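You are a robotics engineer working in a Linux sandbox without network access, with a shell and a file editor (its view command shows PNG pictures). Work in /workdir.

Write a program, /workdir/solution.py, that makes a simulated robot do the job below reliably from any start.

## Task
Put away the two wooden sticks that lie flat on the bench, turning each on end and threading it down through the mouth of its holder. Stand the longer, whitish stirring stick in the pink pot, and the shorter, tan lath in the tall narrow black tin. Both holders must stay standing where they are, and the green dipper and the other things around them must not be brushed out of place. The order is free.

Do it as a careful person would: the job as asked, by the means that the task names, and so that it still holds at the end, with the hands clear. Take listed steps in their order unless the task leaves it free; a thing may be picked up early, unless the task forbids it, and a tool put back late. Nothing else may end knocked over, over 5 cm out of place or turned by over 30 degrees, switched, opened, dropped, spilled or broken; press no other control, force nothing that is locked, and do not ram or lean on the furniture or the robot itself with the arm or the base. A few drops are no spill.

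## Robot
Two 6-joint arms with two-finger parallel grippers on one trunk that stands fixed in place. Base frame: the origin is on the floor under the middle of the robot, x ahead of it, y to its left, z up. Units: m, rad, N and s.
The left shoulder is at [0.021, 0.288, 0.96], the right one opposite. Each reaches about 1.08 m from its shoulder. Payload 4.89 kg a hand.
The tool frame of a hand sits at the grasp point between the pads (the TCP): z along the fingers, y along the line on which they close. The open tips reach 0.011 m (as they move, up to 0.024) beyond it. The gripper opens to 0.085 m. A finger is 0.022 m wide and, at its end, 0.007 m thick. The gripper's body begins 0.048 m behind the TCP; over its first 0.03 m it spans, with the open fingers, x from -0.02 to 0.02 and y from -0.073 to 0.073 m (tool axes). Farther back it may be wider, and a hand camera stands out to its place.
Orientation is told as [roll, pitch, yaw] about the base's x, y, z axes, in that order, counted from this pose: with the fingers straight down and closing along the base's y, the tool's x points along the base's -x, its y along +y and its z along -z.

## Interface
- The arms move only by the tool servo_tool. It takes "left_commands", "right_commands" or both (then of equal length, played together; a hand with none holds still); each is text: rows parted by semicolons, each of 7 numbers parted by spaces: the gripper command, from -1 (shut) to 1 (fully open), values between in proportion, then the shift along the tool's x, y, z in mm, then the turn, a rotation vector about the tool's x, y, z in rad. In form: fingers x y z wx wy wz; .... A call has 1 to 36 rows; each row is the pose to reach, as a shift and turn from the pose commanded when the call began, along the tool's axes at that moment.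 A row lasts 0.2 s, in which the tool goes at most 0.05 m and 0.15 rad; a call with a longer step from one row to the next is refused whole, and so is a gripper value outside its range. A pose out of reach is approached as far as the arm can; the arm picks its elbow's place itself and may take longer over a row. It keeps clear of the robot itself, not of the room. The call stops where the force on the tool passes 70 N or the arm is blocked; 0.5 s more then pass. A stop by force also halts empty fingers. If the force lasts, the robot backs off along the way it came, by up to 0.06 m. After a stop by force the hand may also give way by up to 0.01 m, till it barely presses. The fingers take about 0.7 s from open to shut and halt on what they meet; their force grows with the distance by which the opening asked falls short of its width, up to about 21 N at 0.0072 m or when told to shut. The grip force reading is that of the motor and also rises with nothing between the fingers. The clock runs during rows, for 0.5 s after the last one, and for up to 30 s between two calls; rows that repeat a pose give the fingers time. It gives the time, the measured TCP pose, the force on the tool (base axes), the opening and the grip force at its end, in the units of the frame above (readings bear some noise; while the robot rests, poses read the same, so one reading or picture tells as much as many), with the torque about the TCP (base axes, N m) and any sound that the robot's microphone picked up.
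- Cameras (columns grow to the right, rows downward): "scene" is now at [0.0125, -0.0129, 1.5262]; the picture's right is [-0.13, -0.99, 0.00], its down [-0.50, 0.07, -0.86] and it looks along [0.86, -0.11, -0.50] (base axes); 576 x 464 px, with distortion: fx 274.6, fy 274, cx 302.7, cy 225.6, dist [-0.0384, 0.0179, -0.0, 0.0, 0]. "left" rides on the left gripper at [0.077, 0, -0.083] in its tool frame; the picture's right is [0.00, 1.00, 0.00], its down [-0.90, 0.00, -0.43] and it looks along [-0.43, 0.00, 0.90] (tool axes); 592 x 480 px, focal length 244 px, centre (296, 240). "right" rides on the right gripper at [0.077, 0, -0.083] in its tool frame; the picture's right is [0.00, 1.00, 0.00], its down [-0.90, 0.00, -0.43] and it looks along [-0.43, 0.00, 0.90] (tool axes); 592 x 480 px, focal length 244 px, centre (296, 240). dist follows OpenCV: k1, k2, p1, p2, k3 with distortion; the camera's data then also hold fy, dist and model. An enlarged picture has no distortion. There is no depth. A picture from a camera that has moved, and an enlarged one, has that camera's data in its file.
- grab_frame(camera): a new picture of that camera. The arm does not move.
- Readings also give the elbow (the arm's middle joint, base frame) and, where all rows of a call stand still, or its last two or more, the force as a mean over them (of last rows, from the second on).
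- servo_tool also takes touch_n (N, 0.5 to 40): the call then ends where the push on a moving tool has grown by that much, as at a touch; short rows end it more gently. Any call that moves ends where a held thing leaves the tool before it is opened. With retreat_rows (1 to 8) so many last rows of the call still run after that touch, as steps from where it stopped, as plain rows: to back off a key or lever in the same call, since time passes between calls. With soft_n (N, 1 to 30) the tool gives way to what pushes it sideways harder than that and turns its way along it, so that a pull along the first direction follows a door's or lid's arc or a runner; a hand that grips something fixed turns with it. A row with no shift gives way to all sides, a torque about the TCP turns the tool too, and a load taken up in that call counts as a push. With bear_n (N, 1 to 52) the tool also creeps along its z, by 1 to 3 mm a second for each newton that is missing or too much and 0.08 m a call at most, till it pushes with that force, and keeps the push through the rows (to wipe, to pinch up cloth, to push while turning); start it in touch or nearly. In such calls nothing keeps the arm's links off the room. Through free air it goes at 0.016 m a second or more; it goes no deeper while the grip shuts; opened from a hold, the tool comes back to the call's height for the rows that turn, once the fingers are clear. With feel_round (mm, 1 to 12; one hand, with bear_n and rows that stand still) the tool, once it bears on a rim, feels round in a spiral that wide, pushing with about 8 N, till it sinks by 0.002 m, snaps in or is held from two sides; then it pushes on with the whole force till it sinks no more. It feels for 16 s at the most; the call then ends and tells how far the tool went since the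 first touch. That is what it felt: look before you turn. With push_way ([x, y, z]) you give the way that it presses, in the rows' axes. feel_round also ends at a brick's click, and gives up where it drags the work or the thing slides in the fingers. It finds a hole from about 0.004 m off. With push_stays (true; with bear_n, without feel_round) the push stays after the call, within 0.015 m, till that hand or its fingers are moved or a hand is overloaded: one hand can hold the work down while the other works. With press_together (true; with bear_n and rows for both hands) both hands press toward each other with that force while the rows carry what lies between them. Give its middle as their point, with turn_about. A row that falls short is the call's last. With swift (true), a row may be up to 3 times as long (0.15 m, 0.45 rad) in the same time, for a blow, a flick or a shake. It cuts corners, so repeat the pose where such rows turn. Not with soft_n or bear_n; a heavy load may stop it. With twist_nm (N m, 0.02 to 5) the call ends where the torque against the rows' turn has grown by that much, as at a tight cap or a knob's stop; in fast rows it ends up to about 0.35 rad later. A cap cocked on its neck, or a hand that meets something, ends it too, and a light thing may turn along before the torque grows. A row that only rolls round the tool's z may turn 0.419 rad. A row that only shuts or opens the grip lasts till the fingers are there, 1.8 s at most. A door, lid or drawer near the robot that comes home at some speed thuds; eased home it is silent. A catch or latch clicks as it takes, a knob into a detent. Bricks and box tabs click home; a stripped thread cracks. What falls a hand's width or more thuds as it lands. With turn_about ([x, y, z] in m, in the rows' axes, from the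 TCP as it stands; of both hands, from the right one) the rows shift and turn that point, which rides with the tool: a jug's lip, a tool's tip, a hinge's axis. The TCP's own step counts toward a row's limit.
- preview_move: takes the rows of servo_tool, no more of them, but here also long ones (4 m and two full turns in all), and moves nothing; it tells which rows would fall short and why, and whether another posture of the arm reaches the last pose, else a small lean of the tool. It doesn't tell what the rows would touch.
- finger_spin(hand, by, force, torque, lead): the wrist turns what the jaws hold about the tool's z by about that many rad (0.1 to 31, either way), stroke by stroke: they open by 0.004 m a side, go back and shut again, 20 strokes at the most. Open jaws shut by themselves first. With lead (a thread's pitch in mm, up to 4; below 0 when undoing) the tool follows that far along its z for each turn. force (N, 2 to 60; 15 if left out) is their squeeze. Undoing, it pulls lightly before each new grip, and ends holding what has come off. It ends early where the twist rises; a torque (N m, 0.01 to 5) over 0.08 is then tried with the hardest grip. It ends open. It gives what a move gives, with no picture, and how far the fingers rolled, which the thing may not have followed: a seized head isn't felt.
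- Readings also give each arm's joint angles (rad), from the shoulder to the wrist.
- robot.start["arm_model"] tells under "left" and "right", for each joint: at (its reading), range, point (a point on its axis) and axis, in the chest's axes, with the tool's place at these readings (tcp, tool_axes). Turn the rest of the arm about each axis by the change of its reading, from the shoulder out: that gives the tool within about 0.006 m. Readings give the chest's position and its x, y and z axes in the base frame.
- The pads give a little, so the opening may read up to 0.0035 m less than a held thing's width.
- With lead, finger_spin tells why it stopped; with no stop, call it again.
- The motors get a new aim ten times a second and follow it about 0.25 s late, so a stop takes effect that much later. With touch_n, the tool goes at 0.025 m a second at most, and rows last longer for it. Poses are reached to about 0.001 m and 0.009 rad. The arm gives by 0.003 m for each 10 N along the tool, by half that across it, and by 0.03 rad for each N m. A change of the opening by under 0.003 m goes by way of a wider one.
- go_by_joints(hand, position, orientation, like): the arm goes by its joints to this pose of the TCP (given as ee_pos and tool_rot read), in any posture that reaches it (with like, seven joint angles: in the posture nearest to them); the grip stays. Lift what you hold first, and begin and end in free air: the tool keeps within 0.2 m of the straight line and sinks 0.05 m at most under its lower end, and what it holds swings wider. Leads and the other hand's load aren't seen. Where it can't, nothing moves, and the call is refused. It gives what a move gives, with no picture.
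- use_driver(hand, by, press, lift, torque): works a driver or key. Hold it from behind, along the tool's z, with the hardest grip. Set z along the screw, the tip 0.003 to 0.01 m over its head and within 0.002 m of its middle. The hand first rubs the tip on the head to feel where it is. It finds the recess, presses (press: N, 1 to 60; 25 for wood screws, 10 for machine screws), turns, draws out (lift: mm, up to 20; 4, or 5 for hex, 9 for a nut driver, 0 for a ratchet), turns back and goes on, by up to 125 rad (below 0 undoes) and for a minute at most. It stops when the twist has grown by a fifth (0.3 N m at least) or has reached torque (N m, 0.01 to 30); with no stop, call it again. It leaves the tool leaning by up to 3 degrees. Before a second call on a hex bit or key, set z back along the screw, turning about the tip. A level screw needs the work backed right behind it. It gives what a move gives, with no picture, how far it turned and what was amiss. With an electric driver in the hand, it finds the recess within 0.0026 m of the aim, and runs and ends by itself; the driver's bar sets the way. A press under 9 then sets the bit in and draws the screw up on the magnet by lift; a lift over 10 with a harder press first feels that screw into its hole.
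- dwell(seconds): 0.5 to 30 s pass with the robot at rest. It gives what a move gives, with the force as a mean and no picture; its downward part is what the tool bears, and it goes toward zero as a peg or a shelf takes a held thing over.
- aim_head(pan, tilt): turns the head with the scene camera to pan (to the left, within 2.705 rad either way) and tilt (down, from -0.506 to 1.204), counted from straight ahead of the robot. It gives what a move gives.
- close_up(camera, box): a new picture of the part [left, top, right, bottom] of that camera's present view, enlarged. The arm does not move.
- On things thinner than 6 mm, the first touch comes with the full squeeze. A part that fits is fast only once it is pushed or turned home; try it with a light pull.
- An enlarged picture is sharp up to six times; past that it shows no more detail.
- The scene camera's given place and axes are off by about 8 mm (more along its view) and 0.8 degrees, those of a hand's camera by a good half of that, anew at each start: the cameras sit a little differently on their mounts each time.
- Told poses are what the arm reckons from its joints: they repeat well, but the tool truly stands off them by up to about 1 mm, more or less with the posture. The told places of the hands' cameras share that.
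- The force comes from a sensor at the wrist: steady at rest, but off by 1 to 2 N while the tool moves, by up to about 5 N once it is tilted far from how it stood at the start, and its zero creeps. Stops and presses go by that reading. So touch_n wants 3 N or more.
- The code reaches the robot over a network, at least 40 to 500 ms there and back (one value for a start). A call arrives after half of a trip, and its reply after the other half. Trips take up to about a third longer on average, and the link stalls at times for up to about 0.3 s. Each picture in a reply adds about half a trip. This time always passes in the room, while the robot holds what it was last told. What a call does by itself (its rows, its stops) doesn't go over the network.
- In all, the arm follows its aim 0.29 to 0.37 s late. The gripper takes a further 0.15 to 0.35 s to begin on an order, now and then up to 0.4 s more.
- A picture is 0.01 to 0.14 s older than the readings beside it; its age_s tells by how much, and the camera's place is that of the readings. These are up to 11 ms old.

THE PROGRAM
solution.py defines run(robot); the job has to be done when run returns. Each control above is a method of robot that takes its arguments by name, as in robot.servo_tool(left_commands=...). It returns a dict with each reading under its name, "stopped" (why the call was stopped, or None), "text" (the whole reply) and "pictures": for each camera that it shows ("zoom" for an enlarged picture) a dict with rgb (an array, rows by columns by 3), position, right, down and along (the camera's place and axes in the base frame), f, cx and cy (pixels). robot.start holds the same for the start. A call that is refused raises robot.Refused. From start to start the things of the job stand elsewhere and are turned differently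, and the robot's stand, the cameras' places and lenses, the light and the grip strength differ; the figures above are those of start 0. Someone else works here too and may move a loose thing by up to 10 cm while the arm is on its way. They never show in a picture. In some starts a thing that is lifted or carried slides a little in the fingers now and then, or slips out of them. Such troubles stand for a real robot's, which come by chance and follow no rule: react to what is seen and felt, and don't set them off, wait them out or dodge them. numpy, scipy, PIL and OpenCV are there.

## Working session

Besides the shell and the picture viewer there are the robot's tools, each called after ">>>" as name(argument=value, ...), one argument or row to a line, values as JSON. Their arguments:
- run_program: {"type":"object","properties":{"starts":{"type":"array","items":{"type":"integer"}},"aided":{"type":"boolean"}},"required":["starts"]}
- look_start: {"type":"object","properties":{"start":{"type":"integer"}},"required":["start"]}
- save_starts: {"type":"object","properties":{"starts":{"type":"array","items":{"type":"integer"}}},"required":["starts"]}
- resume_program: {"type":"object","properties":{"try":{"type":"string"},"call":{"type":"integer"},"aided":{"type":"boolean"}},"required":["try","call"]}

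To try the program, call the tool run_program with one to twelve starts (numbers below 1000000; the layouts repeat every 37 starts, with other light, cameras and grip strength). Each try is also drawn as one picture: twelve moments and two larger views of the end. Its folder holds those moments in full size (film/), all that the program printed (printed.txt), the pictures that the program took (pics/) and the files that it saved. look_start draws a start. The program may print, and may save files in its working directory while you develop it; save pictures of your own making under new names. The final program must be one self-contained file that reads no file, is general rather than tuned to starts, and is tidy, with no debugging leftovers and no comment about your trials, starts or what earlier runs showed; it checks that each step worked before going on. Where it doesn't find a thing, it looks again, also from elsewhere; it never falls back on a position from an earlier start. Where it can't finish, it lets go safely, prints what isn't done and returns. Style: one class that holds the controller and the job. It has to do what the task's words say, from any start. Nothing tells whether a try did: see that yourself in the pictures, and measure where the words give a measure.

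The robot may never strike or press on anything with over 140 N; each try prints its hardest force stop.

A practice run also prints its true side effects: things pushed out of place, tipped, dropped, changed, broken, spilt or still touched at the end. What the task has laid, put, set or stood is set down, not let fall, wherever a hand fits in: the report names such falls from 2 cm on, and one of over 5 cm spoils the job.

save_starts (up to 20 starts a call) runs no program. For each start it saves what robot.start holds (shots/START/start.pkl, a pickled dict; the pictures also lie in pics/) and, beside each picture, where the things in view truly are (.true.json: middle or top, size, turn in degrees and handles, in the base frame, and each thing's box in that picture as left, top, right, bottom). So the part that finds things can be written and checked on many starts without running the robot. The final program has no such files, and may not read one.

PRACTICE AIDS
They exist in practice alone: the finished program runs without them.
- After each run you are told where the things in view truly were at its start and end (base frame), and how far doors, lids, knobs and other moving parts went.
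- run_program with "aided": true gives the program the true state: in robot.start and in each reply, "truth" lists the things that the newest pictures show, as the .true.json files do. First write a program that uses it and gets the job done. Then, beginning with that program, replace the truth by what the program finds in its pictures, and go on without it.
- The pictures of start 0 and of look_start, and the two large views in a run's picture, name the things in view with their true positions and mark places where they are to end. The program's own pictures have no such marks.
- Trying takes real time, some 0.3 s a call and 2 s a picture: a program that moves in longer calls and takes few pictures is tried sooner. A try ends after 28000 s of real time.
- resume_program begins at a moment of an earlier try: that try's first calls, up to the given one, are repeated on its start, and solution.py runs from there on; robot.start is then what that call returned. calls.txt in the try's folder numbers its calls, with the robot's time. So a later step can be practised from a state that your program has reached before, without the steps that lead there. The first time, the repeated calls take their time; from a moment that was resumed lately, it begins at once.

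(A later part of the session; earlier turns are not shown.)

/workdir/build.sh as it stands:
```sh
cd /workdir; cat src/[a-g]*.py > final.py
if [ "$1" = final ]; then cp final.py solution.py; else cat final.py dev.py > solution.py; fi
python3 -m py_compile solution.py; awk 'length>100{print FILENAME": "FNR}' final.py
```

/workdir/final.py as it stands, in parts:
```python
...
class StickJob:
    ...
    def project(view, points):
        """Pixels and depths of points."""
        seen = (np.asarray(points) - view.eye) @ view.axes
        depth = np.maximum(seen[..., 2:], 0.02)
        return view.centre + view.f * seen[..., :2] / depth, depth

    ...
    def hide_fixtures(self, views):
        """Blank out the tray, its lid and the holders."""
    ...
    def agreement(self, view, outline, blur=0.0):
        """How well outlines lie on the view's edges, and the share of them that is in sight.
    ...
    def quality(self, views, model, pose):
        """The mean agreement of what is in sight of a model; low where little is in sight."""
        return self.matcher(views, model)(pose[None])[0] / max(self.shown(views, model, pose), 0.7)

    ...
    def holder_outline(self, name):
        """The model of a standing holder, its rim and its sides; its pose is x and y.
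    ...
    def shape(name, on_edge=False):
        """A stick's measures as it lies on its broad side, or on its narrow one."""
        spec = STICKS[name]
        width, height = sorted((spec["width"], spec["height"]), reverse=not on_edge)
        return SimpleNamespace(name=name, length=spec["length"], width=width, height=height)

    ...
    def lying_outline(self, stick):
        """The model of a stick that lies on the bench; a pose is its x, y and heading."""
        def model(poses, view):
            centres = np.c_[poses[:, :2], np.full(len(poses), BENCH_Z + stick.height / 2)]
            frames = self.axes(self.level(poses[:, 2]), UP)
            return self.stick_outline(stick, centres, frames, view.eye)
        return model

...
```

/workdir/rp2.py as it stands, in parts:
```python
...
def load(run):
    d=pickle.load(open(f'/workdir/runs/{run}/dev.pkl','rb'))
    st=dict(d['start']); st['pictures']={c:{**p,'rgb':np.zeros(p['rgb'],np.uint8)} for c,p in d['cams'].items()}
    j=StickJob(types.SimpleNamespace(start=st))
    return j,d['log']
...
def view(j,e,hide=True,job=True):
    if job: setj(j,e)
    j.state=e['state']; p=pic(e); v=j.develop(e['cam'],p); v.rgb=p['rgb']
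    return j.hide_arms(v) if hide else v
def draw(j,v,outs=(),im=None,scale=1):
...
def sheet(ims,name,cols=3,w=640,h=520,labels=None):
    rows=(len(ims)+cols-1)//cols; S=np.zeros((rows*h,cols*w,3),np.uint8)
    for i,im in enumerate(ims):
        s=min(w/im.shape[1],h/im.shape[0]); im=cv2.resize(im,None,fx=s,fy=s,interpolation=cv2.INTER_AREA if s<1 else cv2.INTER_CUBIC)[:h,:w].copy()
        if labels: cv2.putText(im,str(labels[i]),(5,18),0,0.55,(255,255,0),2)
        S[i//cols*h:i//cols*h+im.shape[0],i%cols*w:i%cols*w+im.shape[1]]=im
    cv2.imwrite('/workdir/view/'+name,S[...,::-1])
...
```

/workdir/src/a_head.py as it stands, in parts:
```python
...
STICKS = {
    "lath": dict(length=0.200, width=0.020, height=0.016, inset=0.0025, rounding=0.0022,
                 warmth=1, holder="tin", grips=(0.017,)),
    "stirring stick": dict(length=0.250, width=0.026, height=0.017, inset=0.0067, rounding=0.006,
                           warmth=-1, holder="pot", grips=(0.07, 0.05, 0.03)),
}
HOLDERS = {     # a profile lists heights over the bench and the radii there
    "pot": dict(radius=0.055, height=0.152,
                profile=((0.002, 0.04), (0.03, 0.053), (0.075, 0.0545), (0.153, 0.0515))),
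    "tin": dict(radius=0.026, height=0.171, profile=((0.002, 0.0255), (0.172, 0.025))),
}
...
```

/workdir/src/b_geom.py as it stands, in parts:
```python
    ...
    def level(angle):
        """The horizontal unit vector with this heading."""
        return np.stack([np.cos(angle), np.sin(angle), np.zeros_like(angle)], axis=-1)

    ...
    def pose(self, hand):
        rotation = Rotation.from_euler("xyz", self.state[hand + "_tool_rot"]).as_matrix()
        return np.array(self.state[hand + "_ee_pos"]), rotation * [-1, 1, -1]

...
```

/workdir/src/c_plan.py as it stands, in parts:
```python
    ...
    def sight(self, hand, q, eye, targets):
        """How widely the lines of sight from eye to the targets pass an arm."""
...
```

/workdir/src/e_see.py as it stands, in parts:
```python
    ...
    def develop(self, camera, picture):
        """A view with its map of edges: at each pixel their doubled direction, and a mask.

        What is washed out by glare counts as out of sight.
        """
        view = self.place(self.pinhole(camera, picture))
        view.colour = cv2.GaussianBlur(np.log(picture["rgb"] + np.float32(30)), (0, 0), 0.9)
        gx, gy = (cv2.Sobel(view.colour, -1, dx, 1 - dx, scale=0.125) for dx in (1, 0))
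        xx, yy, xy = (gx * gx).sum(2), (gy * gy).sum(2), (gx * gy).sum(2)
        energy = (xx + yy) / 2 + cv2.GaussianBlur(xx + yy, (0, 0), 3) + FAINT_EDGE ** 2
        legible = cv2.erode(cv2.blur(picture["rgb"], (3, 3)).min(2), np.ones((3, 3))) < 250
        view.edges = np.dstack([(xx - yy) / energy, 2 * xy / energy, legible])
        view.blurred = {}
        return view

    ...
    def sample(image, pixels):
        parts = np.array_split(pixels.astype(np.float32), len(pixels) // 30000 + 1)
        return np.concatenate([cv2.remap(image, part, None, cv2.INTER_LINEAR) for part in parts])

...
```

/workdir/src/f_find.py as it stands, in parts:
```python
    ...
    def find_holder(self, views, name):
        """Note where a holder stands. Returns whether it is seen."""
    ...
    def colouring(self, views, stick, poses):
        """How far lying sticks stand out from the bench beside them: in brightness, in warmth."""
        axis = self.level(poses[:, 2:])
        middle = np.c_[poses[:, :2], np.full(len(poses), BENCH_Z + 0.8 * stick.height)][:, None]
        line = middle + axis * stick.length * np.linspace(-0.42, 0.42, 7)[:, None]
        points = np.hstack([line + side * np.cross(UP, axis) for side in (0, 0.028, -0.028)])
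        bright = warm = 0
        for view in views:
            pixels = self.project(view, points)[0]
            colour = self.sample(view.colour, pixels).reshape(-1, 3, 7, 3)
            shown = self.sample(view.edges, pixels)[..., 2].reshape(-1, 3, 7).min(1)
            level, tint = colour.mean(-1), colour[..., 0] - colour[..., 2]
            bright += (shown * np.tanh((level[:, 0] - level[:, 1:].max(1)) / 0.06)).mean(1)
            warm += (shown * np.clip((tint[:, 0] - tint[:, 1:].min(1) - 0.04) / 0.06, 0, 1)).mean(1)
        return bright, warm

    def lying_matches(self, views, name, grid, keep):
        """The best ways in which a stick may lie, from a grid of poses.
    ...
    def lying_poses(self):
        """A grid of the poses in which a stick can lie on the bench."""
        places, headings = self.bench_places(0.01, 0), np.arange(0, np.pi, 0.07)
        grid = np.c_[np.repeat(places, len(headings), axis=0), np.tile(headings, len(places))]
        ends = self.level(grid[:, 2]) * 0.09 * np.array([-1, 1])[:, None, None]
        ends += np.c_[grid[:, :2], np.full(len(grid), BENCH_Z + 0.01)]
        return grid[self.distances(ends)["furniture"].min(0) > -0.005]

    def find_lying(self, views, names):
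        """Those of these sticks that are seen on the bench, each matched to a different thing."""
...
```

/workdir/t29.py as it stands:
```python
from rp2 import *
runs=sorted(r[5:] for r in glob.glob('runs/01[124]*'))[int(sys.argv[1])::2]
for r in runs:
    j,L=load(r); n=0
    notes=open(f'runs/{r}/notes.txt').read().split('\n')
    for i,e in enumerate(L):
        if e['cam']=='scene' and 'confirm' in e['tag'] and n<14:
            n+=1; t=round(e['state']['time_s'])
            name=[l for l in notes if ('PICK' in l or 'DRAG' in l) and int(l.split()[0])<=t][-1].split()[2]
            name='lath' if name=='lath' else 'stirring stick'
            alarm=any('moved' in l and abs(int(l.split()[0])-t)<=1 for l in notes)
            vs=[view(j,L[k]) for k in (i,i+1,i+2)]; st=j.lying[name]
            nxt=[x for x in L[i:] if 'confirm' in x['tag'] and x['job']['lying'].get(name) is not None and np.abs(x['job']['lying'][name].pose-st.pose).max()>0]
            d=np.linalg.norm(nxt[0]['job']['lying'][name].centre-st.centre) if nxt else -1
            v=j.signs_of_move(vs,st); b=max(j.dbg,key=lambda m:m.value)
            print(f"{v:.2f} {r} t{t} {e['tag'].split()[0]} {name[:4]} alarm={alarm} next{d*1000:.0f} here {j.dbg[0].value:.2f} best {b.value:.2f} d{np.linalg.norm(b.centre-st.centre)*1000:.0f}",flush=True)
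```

```bash
cd /workdir && cat > t30.py <<'EOF'
from rp2 import *
import json
runs=sorted(r[5:] for r in glob.glob('runs/01[124]*'))[int(sys.argv[1])::2]
for r in runs:
    j,L=load(r); lay=int(r.split('start')[1])%37
    T={}
    for f in glob.glob(f'shots/{lay}/pics/*.true.json'):
        for t in json.load(open(f))['things']: T[t['name']]=t
    idx=[i for i,e in enumerate(L) if e['cam']=='scene' and 'survey' in e['tag'] and 'overview' in e['tag']]
    i=idx[0]
    vs=[view(j,L[k]) for k in (i,i+1,i+2)]
    hs=[j.find_holder(vs,n) for n in HOLDERS]
    sv=[j.quality(vs,j.holder_outline(n),j.holders[n]) if n in j.holders else -1 for n in HOLDERS]
    f=j.find_lying(vs,list(STICKS))
    out=[]
    for n,tn in (('lath','wooden lath'),('stirring stick','stirring stick')):
        if n in f and tn in T:
            s=f[n]; t=T[tn]; out.append(f"{n[:4]} v{s.value:.2f} d{np.linalg.norm(s.centre[:2]-t['centre'][:2])*1000:.0f} a{(np.degrees(s.pose[2])-t['yaw']+90)%180-90:.1f} w{s.width}")
        else: out.append(f"{n[:4]} MISSING {n in f}")
    print(r,np.round(sv,2),out,[round(float(v.edges[...,2].mean()),2) for v in vs],flush=True)
EOF
export OMP_NUM_THREADS=1 OPENBLAS_NUM_THREADS=1; (python3 t30.py 0 > a.txt 2>&1 &  python3 t30.py 1 > b.txt 2>&1; wait); cat a.txt b.txt
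```

```text
011_start1036 [0.81 0.87] ['lath v1.83 d1 a-0.3 w0.02', 'stir v1.21 d2 a0.4 w0.026'] [0.83, 0.68, 0.76]
012_start1099 [0.75 0.8 ] ['lath v2.96 d2 a-0.7 w0.02', 'stir v2.05 d1 a0.5 w0.026'] [0.82, 0.71, 0.72]
012_start1101 [0.75 0.77] ['lath v0.85 d3 a0.0 w0.02', 'stir v1.86 d0 a-0.4 w0.026'] [0.82, 0.7, 0.71]
012_start1103 [0.83 0.86] ['lath v2.44 d0 a0.2 w0.02', 'stir v0.83 d2 a0.6 w0.026'] [0.82, 0.68, 0.73]
012_start1105 [0.67 0.84] ['lath v2.41 d2 a-0.3 w0.02', 'stir v1.46 d1 a0.1 w0.026'] [0.8, 0.69, 0.69]
012_start1107 [0.93 0.89] ['lath v2.29 d2 a0.3 w0.02', 'stir v2.03 d2 a-0.1 w0.026'] [0.82, 0.66, 0.74]
012_start1109 [0.76 0.75] ['lath v2.59 d1 a0.4 w0.02', 'stir v1.84 d1 a-0.4 w0.026'] [0.82, 0.68, 0.73]
014_start1102 [0.66 0.5 ] ['lath v1.58 d2 a-0.1 w0.02', 'stir v0.74 d2 a0.5 w0.026'] [0.82, 0.69, 0.73]
014_start1119 [0.74 0.79] ['lath v2.35 d2 a0.5 w0.02', 'stir v1.85 d1 a-0.4 w0.026'] [0.58, 0.68, 0.75]
014_start1481 [0.77 0.7 ] ['lath v2.50 d1 a0.5 w0.02', 'stir v1.80 d1 a0.0 w0.026'] [0.83, 0.7, 0.74]
014_start1483 [0.89 0.69] ['lath v2.28 d3 a-0.4 w0.02', 'stir v1.85 d1 a0.2 w0.026'] [0.83, 0.7, 0.74]
014_start1490 [0.82 0.9 ] ['lath v2.25 d2 a0.3 w0.02', 'stir v1.46 d1 a0.4 w0.026'] [0.82, 0.7, 0.73]
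014_start1494 [0.82 0.74] ['lath v1.92 d0 a-0.6 w0.02', 'stir v2.01 d1 a0.4 w0.026'] [0.82, 0.68, 0.72]
011_start1046 [0.83 0.9 ] ['lath v2.26 d2 a0.1 w0.02', 'stir v1.29 d1 a0.4 w0.026'] [0.82, 0.68, 0.72]
012_start1100 [0.83 0.79] ['lath v2.76 d1 a-0.7 w0.02', 'stir v1.58 d1 a-0.4 w0.026'] [0.82, 0.69, 0.7]
012_start1102 [0.67 0.54] ['lath v1.57 d4 a-0.5 w0.02', 'stir v0.68 d2 a0.4 w0.026'] [0.82, 0.69, 0.73]
012_start1104 [0.74 0.83] ['lath v2.15 d1 a-0.3 w0.02', 'stir v1.30 d1 a-0.1 w0.026'] [0.82, 0.67, 0.74]
012_start1106 [0.73 0.84] ['lath v2.24 d1 a-0.3 w0.02', 'stir v1.72 d1 a-0.3 w0.026'] [0.82, 0.69, 0.73]
012_start1108 [0.76 0.84] ['lath v0.92 d2 a-0.3 w0.02', 'stir v1.13 d2 a-0.2 w0.017'] [0.82, 0.67, 0.7]
012_start1119 [0.74 0.79] ['lath v2.23 d1 a0.0 w0.02', 'stir v1.84 d1 a-0.3 w0.026'] [0.65, 0.7, 0.68]
014_start1108 [0.72 0.81] ['lath v0.90 d2 a-0.3 w0.02', 'stir v1.17 d3 a-0.4 w0.017'] [0.82, 0.67, 0.7]
014_start1480 [0.75 0.88] ['lath v1.74 d1 a-0.5 w0.02', 'stir v1.38 d2 a0.4 w0.026'] [0.82, 0.69, 0.74]
014_start1482 [0.8  0.76] ['lath v2.07 d2 a-0.5 w0.02', 'stir v1.92 d2 a-0.5 w0.026'] [0.82, 0.7, 0.73]
014_start1488 [0.76 0.77] ['lath v1.61 d4 a-0.1 w0.02', 'stir v1.26 d3 a0.0 w0.026'] [0.82, 0.69, 0.74]
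014_start1493 [0.66 0.82] ['lath v1.64 d3 a0.4 w0.02', 'stir MISSING False'] [0.81, 0.62, 0.7]
014_start1505 [0.84 0.79] ['lath v2.16 d1 a-0.2 w0.02', 'stir v1.85 d1 a-0.0 w0.026'] [0.82, 0.68, 0.7]
```

```bash
cd /workdir && cat > t31.py <<'EOF'
from rp2 import *
j,L=load('014_start1493')
ims=[];lab=[]
for i in (8,11,14):
    vs=[view(j,L[k]) for k in (i,i+1,i+2)]
    for n in HOLDERS: j.find_holder(vs,n)
    j.hide_fixtures(vs)
    pose=np.array([0.704,-0.18,np.radians(82)])
    m=j.lying_matches(vs,'stirring stick',pose[None],1)[0]
    st=j.shape('stirring stick'); mod=j.lying_outline(st)
    print(i,L[i]['tag'],m.value,m.pose,[np.round([a[0] for a in j.agreement(v,mod(m.pose[None],v))],2) for v in vs],[np.round(j.colouring([v],st,m.pose[None]),2).ravel() for v in vs])
    ims+=[draw(j,v,[mod(m.pose[None],v)] if i!=8 else []) for v in vs]
sheet(ims,'a.png')
EOF
python3 t31.py
```

```text
8 run survey survey overview -0.09629831027053737 [ 0.7056 -0.1781  1.4386] [array([0.3 , 0.97]), array([0.25, 0.47]), array([0.7 , 0.96])] [array([0.14, 0.  ], dtype=float32), array([0., 0.], dtype=float32), array([0.82, 0.  ], dtype=float32)]
11 run survey survey overview -0.0877465862223854 [ 0.7034 -0.1826  1.4298] [array([0.15, 0.93]), array([0., 0.]), array([0.83, 1.  ])] [array([0.01, 0.  ], dtype=float32), array([0., 0.], dtype=float32), array([0.82, 0.  ], dtype=float32)]
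14 run survey survey overview 0.18586341313902577 [ 0.7058 -0.1784  1.4706] [array([0.52, 0.98]), array([0.29, 0.47]), array([0.62, 1.  ])] [array([0.33, 0.  ], dtype=float32), array([0., 0.], dtype=float32), array([0.98, 0.  ], dtype=float32)]
```

View /workdir/view/a.png

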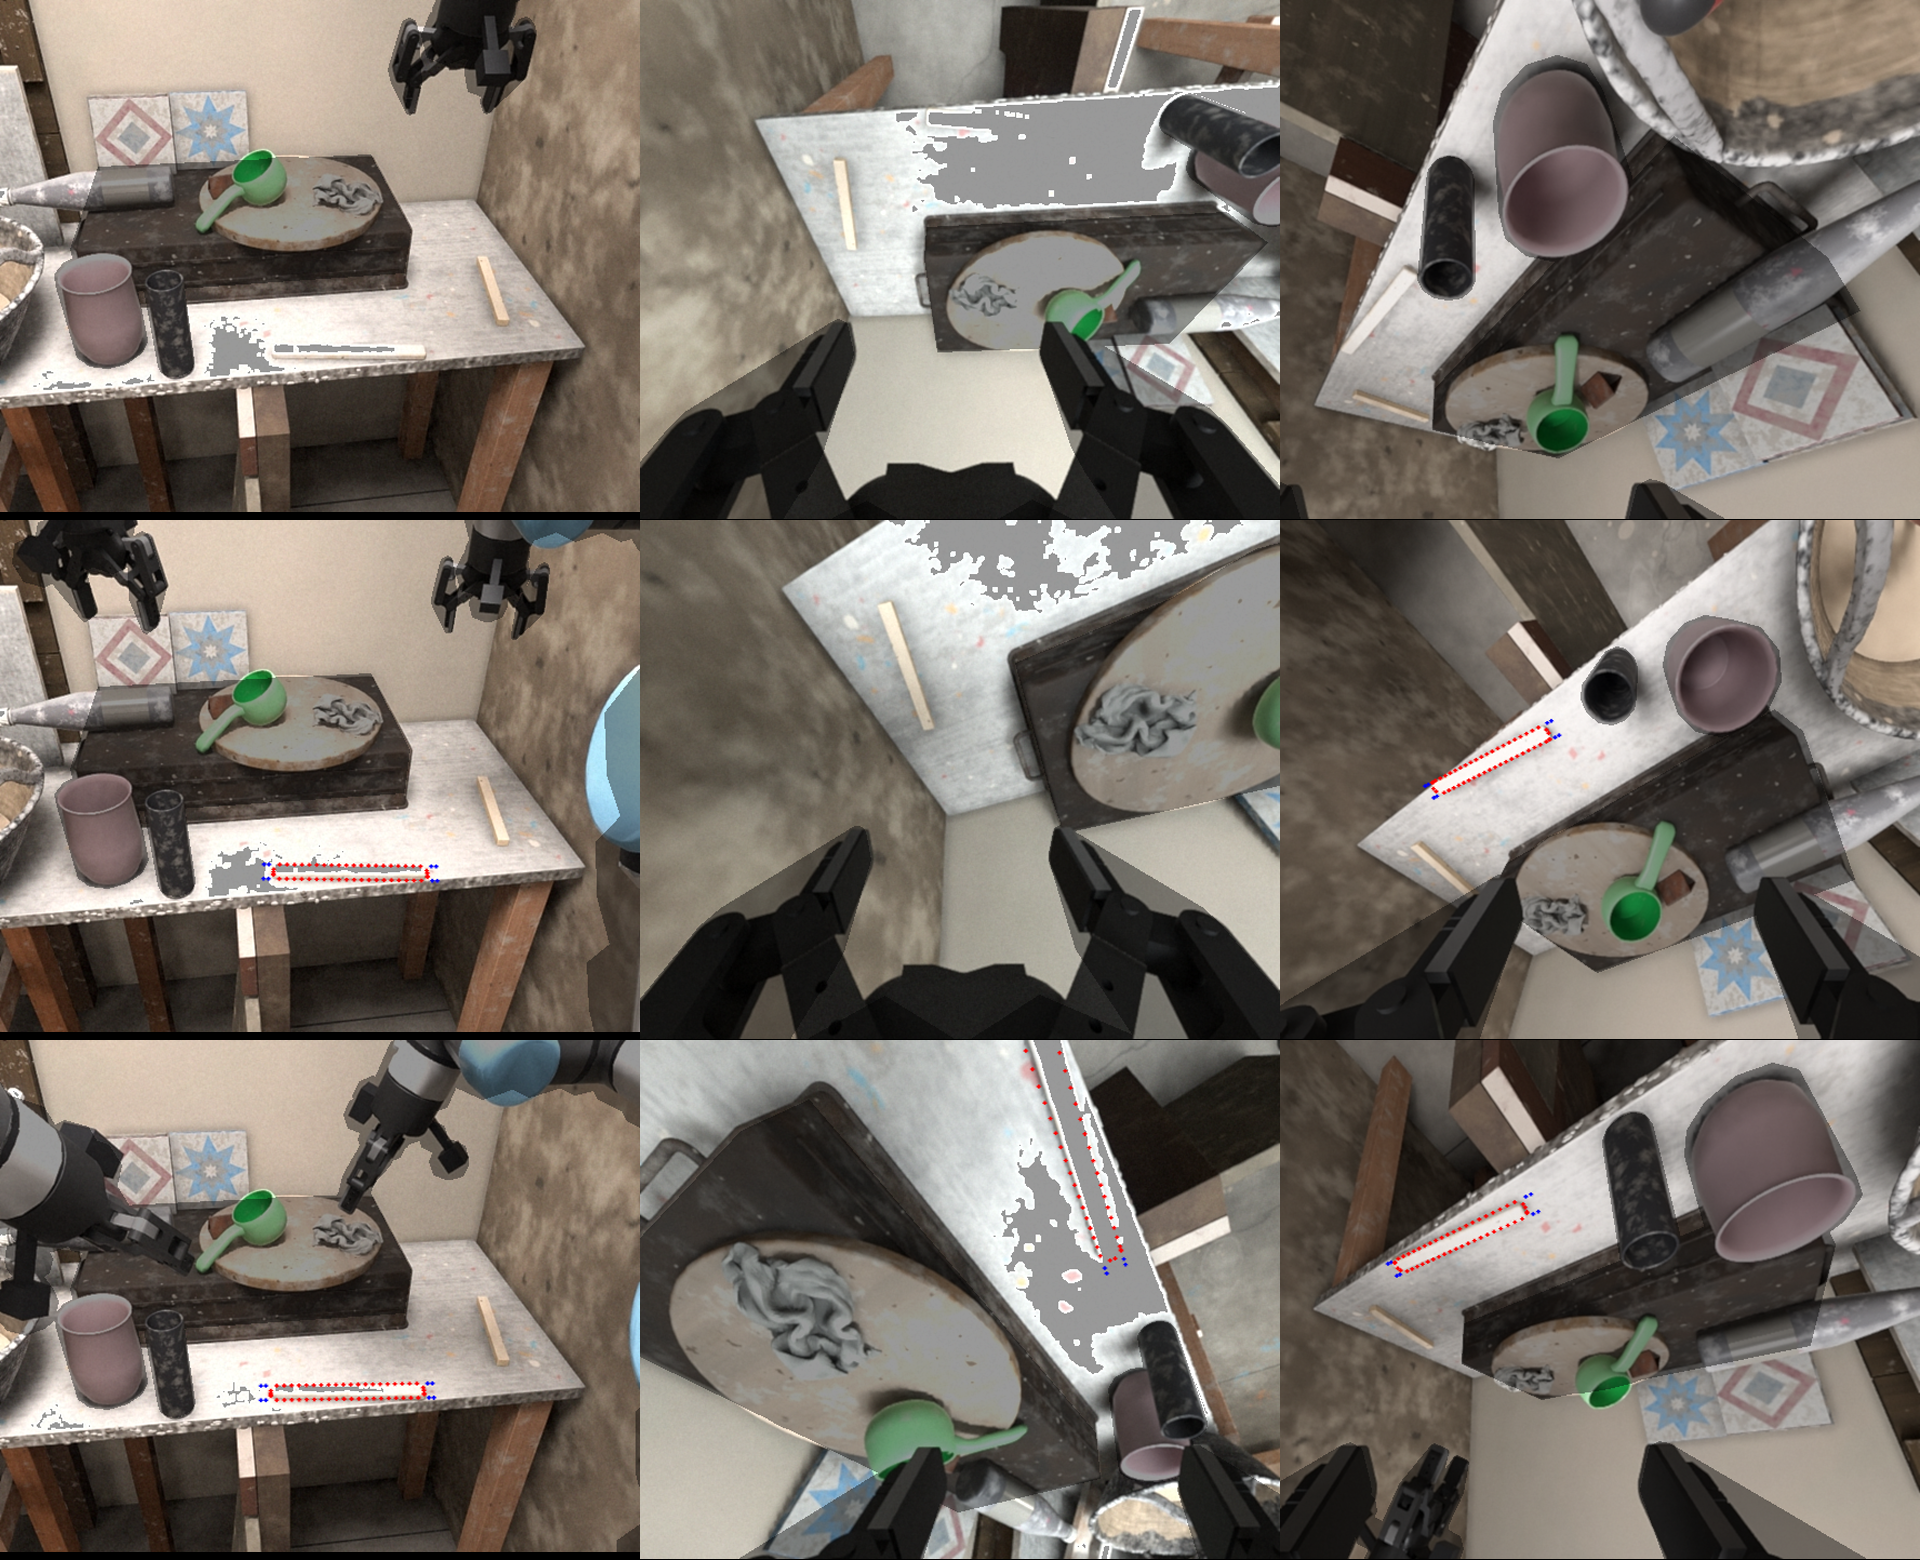

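```bash
cd /workdir && cat > t32.py <<'EOF'
from rp2 import *
j,L=load('014_start1493')
for i in (8,11):
    v=view(j,L[i])
    px=j.project(v,np.array([[0.704,-0.18,0.858],[0.69,-0.26,0.858]]))[0].round().astype(int)
    for x,y in px: print(v.rgb[y-14:y+15,x].T)
v=view(j,L[9]); x,y=j.project(v,np.array([0.704,-0.18,0.858]))[0].round().astype(int); print(v.rgb[y-14:y+15,x].T)
v=view(j,L[10]); x,y=j.project(v,np.array([0.704,-0.18,0.858]))[0].round().astype(int); print(v.rgb[y-14:y+15,x].T)
EOF
python3 t32.py
```

```text
[[254 255 255 255 255 254 252 255 255 252 253 255 255 255 255 255 251 216 217 188 160 190 211 229 238 254 255 236 146]
 [246 249 249 250 249 245 248 255 255 253 254 255 255 255 255 255 233 195 199 174 150 179 201 216 225 242 255 227 136]
 [237 242 243 244 244 240 244 253 255 253 252 255 253 251 247 241 215 177 180 157 136 171 193 211 218 233 249 217 126]]
[[233 233 241 239 234 241 255 255 255 253 254 254 255 255 255 252 212 184 187 149 181 215 219 179 157 132 126 118 122]
 [221 221 230 227 223 230 249 255 255 254 252 254 255 255 252 235 192 166 173 135 169 204 208 168 143 117 115 107 113]
 [213 212 221 217 214 221 240 249 251 248 248 249 251 247 236 221 181 154 161 127 161 197 199 158 134 110 107  97 104]]
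[[252 255 255 255 255 252 252 255 255 255 255 255 253 255 255 255 251 217 223 195 173 193 212 227 241 253 255 238 150]
 [249 254 255 255 255 252 248 254 254 255 255 254 253 255 255 250 237 202 208 177 157 181 201 216 228 242 255 227 140]
 [243 248 248 248 249 246 244 250 255 255 255 254 253 255 248 239 221 183 191 166 152 173 193 210 223 235 252 218 131]]
[[255 252 252 255 255 251 253 255 251 250 253 253 254 255 255 252 223 204 211 160 185 231 242 196 173 139 132 128 138]
 [248 245 247 253 250 252 254 255 252 252 251 251 252 255 255 246 209 186 195 149 174 218 229 184 162 131 122 115 124]
 [240 237 239 246 244 242 248 253 251 249 250 252 255 254 244 230 193 169 180 137 165 211 220 174 152 119 112 108 116]]
[[255 255 255 255 255 255 255 255 254 255 251 252 255 254 255 255 255 255 255 255 255 255 255 255 255 255 255 255 255]
 [254 255 255 255 255 255 255 255 255 255 254 254 255 255 255 255 254 255 255 255 255 255 255 255 255 255 255 255 255]
 [255 255 254 255 255 255 255 255 254 255 253 255 255 254 255 255 255 255 255 255 255 255 255 255 255 255 255 254 255]]
[[179 174 167 165 176 199 220 233 238 239 241 240 237 236 236 235 236 237 237 237 237 235 237 236 232 215 188 173 173]
 [175 169 160 155 165 188 210 224 230 233 234 234 233 231 231 230 230 232 231 231 231 230 232 231 226 209 181 166 165]
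 [171 163 153 146 155 177 200 216 222 226 229 229 227 226 227 226 226 228 228 227 227 226 226 224 220 202 175 161 161]]
```

```bash
cd /workdir && python3 - <<'EOF'
p='src/e_see.py'; s=open(p).read()
s=s.replace('''        legible = cv2.erode(cv2.blur(picture["rgb"], (3, 3)).min(2), np.ones((3, 3))) < 250
''','''        darkest = cv2.erode(cv2.blur(picture["rgb"].mean(2, np.float32), (3, 3)), np.ones((5, 5)))
        legible = np.clip((248 - darkest) / 25, 0.05, 1)
''')
s=s.replace("What is washed out by glare counts as out of sight.","What is washed out by glare counts as barely in sight.")
open(p,'w').write(s)
p='src/f_find.py'; s=open(p).read()
s=s.replace("shown = self.sample(view.edges, pixels)[..., 2].reshape(-1, 3, 7).min(1)","shown = self.sample(view.edges, pixels)[..., 2].reshape(-1, 3, 7).min(1) > 0.03")
open(p,'w').write(s)
EOF
cat > t33.py <<'EOF'
from rp2 import *
import json
runs=sorted(r[5:] for r in glob.glob('runs/01[124]*'))[int(sys.argv[1])::2]
for r in runs:
    j,L=load(r); lay=int(r.split('start')[1])%37
    T={}
    for f in glob.glob(f'shots/{lay}/pics/*.true.json'):
        for t in json.load(open(f))['things']: T[t['name']]=t
    idx=[i for i,e in enumerate(L) if e['cam']=='scene' and 'survey' in e['tag'] and 'overview' in e['tag']]
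    for i in ([idx[0],idx[-1]] if '1493' not in r else idx[:6]):
        vs=[view(j,L[k]) for k in (i,i+1,i+2)]
        hs=[j.find_holder(vs,n) for n in HOLDERS]
        j.hide_fixtures(vs); grid=j.lying_poses(); out=[]
        for n,tn in (('lath','wooden lath'),('stirring stick','stirring stick')):
            ms=j.lying_matches(vs,n,grid,6)
            def on(m,t):
                ax=j.level(np.radians(t['yaw'])); d=m.centre-t['centre']; d[2]=0
                return np.linalg.norm(np.cross(d,ax))<0.012 and np.linalg.norm(d)<0.18 and abs(ax@m.axis)>0.98
            if i==idx[0] or '1493' in r:
                tr=[m.value for m in ms if on(m,T[tn])]; ot=[m.value for m in ms if on(m,T['wooden lath' if n!='lath' else 'stirring stick'])]
                fa=[m.value for m in ms if not on(m,T['wooden lath']) and not on(m,T['stirring stick'])]
                out.append(f"{n[:4]} true {max(tr+[-9]):.2f} swap {max(ot+[-9]):.2f} false {max(fa+[-9]):.2f}")
            else: out.append(f"{n[:4]} end {max(m.value for m in ms):.2f}")
        print(r,i,out,flush=True)
EOF
export OMP_NUM_THREADS=1 OPENBLAS_NUM_THREADS=1; (python3 t33.py 0 > a.txt 2>&1 &  python3 t33.py 1 > b.txt 2>&1; wait); cat a.txt b.txt
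```

```text
011_start1036 8 ['lath true 1.83 swap 1.38 false -9.00', 'stir true 1.21 swap -0.21 false -9.00']
011_start1036 44 ['lath end -0.03', 'stir end 0.05']
012_start1099 8 ['lath true 2.96 swap 1.58 false -9.00', 'stir true 2.05 swap 0.52 false -9.00']
012_start1099 77 ['lath end -0.18', 'stir end -0.26']
012_start1101 8 ['lath true 0.85 swap 1.29 false -9.00', 'stir true 1.86 swap -0.79 false -9.00']
012_start1101 53 ['lath end -0.16', 'stir end -0.29']
012_start1103 8 ['lath true 2.44 swap 1.12 false -0.57', 'stir true 0.83 swap -0.00 false -0.94']
012_start1103 53 ['lath end -0.40', 'stir end -0.41']
012_start1105 8 ['lath true 2.41 swap 1.28 false -9.00', 'stir true 1.53 swap -0.23 false -0.71']
012_start1105 77 ['lath end 0.15', 'stir end 0.18']
012_start1107 8 ['lath true 2.29 swap 1.47 false -9.00', 'stir true 2.04 swap 0.02 false -9.00']
012_start1107 53 ['lath end -0.32', 'stir end -0.48']
012_start1109 8 ['lath true 2.59 swap 1.50 false -9.00', 'stir true 1.84 swap 0.36 false -9.00']
012_start1109 77 ['lath end -0.16', 'stir end -0.00']
014_start1102 8 ['lath true 1.58 swap 1.17 false -9.00', 'stir true 1.28 swap -0.18 false -9.00']
014_start1102 113 ['lath end 0.11', 'stir end 0.09']
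014_start1119 8 ['lath true 2.35 swap 1.58 false -9.00', 'stir true 1.85 swap 0.30 false -1.12']
014_start1119 65 ['lath end -0.19', 'stir end -0.15']
014_start1481 8 ['lath true 2.50 swap 1.45 false -9.00', 'stir true 1.80 swap 0.32 false -9.00']
014_start1481 53 ['lath end -0.11', 'stir end -0.10']
014_start1483 8 ['lath true 2.28 swap 1.20 false -9.00', 'stir true 1.85 swap 0.67 false -9.00']
014_start1483 65 ['lath end -0.14', 'stir end -0.32']
014_start1490 8 ['lath true 2.26 swap 1.10 false -9.00', 'stir true 1.46 swap 0.68 false -9.00']
014_start1490 74 ['lath end -0.40', 'stir end -0.36']
014_start1494 8 ['lath true 1.92 swap 1.40 false -9.00', 'stir true 2.01 swap -0.38 false -9.00']
014_start1494 59 ['lath end -0.08', 'stir end -0.14']
011_start1046 8 ['lath true 2.26 swap 1.02 false -9.00', 'stir true 1.29 swap 0.68 false -9.00']
011_start1046 53 ['lath end -0.22', 'stir end -0.25']
012_start1100 8 ['lath true 2.76 swap 1.22 false -9.00', 'stir true 1.58 swap 0.29 false -9.00']
012_start1100 44 ['lath end -0.13', 'stir end -0.22']
012_start1102 8 ['lath true 1.57 swap 1.18 false -9.00', 'stir true 1.22 swap -0.18 false -9.00']
012_start1102 302 ['lath end 0.92', 'stir end 0.88']
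012_start1104 8 ['lath true 2.15 swap 1.17 false -9.00', 'stir true 1.38 swap 0.43 false -9.00']
012_start1104 53 ['lath end -0.42', 'stir end -0.28']
012_start1106 8 ['lath true 2.24 swap 1.38 false -0.90', 'stir true 1.72 swap 0.59 false -9.00']
012_start1106 62 ['lath end -0.11', 'stir end -0.23']
012_start1108 8 ['lath true 0.92 swap 1.02 false -9.00', 'stir true 1.14 swap -0.38 false -9.00']
012_start1108 152 ['lath end 0.92', 'stir end -0.09']
012_start1119 8 ['lath true 2.23 swap 1.54 false -9.00', 'stir true 1.84 swap 0.33 false -9.00']
012_start1119 455 ['lath end 1.58', 'stir end 1.96']
014_start1108 8 ['lath true 0.90 swap 1.02 false -9.00', 'stir true 1.28 swap -0.42 false -9.00']
014_start1108 59 ['lath end -0.16', 'stir end -0.34']
014_start1480 8 ['lath true 1.74 swap 1.34 false -1.07', 'stir true 1.38 swap -0.32 false -9.00']
014_start1480 71 ['lath end -0.16', 'stir end -0.14']
014_start1482 8 ['lath true 2.07 swap 1.56 false -9.00', 'stir true 1.92 swap 0.35 false -9.00']
014_start1482 62 ['lath end -0.16', 'stir end -0.08']
014_start1488 8 ['lath true 1.61 swap 1.12 false -9.00', 'stir true 1.26 swap -0.30 false -9.00']
014_start1488 62 ['lath end -0.27', 'stir end -0.30']
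014_start1493 8 ['lath true 1.64 swap 0.48 false -1.24', 'stir true 0.29 swap -0.17 false -9.00']
014_start1493 11 ['lath true 1.91 swap 0.29 false -9.00', 'stir true 0.26 swap -0.13 false -1.74']
014_start1493 14 ['lath true 0.74 swap 0.71 false -9.00', 'stir true 0.59 swap -9.00 false -0.55']
014_start1493 23 ['lath true 1.76 swap 0.63 false -9.00', 'stir true 0.45 swap -0.18 false -0.29']
014_start1493 32 ['lath true 1.78 swap 0.64 false -9.00', 'stir true 0.44 swap -0.17 false -9.00']
014_start1493 35 ['lath true 1.88 swap 0.26 false -9.00', 'stir true 0.21 swap -0.15 false -9.00']
014_start1505 8 ['lath true 2.16 swap 1.36 false -9.00', 'stir true 1.85 swap 0.04 false -9.00']
014_start1505 71 ['lath end -0.11', 'stir end -0.24']
```

```bash
cd /workdir && sed -i 's/v=j.signs_of_move(vs,st); b=max(j.dbg,key=lambda m:m.value)/v=j.signs_of_move(vs,st)/; s/ here {j.dbg\[0\].value:.2f} best {b.value:.2f} d{np.linalg.norm(b.centre-st.centre)\*1000:.0f}//' t29.py && export OMP_NUM_THREADS=1 OPENBLAS_NUM_THREADS=1; (timeout 560 python3 t29.py 0 > a.txt 2>&1 &  timeout 560 python3 t29.py 1 > b.txt 2>&1; wait); cat a.txt b.txt | wc -l; cat a.txt b.txt | sort -rg | head -36
```

```text
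214
2.33 014_start1481 t46 drag lath alarm=True next95
2.33 012_start1099 t53 pick_up lath alarm=True next97
1.10 012_start1104 t41 pick_up lath alarm=True next82
0.91 014_start1119 t61 drag lath alarm=True next81
0.75 014_start1108 t129 drag stir alarm=True next66
0.67 014_start1505 t44 pick_up lath alarm=True next75
0.56 014_start1490 t53 drag lath alarm=True next97
0.47 012_start1103 t49 pick_up lath alarm=True next73
0.45 012_start1108 t152 pick_up lath alarm=True next67
0.19 014_start1480 t44 drag lath alarm=False next88
0.15 012_start1108 t102 pick_up lath alarm=False next20
0.14 014_start1102 t81 pick_up lath alarm=False next3
0.12 014_start1102 t123 pick_up lath alarm=False next2
0.12 012_start1101 t39 drag lath alarm=False next29
0.10 012_start1106 t45 pick_up lath alarm=True next67
0.07 012_start1101 t73 pick_up lath alarm=False next-1000
0.04 012_start1107 t48 pick_up lath alarm=False next68
0.02 014_start1493 t88 drag lath alarm=True next2
0.02 014_start1119 t234 pick_up stir alarm=False next-1000
0.00 014_start1102 t175 pick_up lath alarm=False next58
-0.01 012_start1108 t191 drag stir alarm=False next5
-0.05 014_start1488 t160 drag stir alarm=False next73
-0.06 012_start1108 t54 pick_up lath alarm=False next7
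-0.07 014_start1483 t48 drag lath alarm=False next74
-0.07 012_start1119 t342 pick_up stir alarm=False next1
-0.08 014_start1505 t78 drag lath alarm=False next14
-0.08 014_start1493 t289 drag lath alarm=True next4
-0.09 014_start1108 t57 pick_up lath alarm=False next-1000
-0.09 012_start1119 t404 pick_up stir alarm=False next1
-0.09 012_start1108 t229 drag stir alarm=False next6
-0.10 014_start1494 t59 drag lath alarm=False next97
-0.10 014_start1490 t179 pick_up lath alarm=False next-1000
-0.11 012_start1105 t75 drag lath alarm=False next19
-0.11 012_start1101 t32 drag lath alarm=False next29
-0.12 014_start1488 t154 drag stir alarm=False next73
-0.12 014_start1108 t163 drag stir alarm=False next126
```

```bash
cd /workdir && bash build.sh
```

```text
(no output)
```

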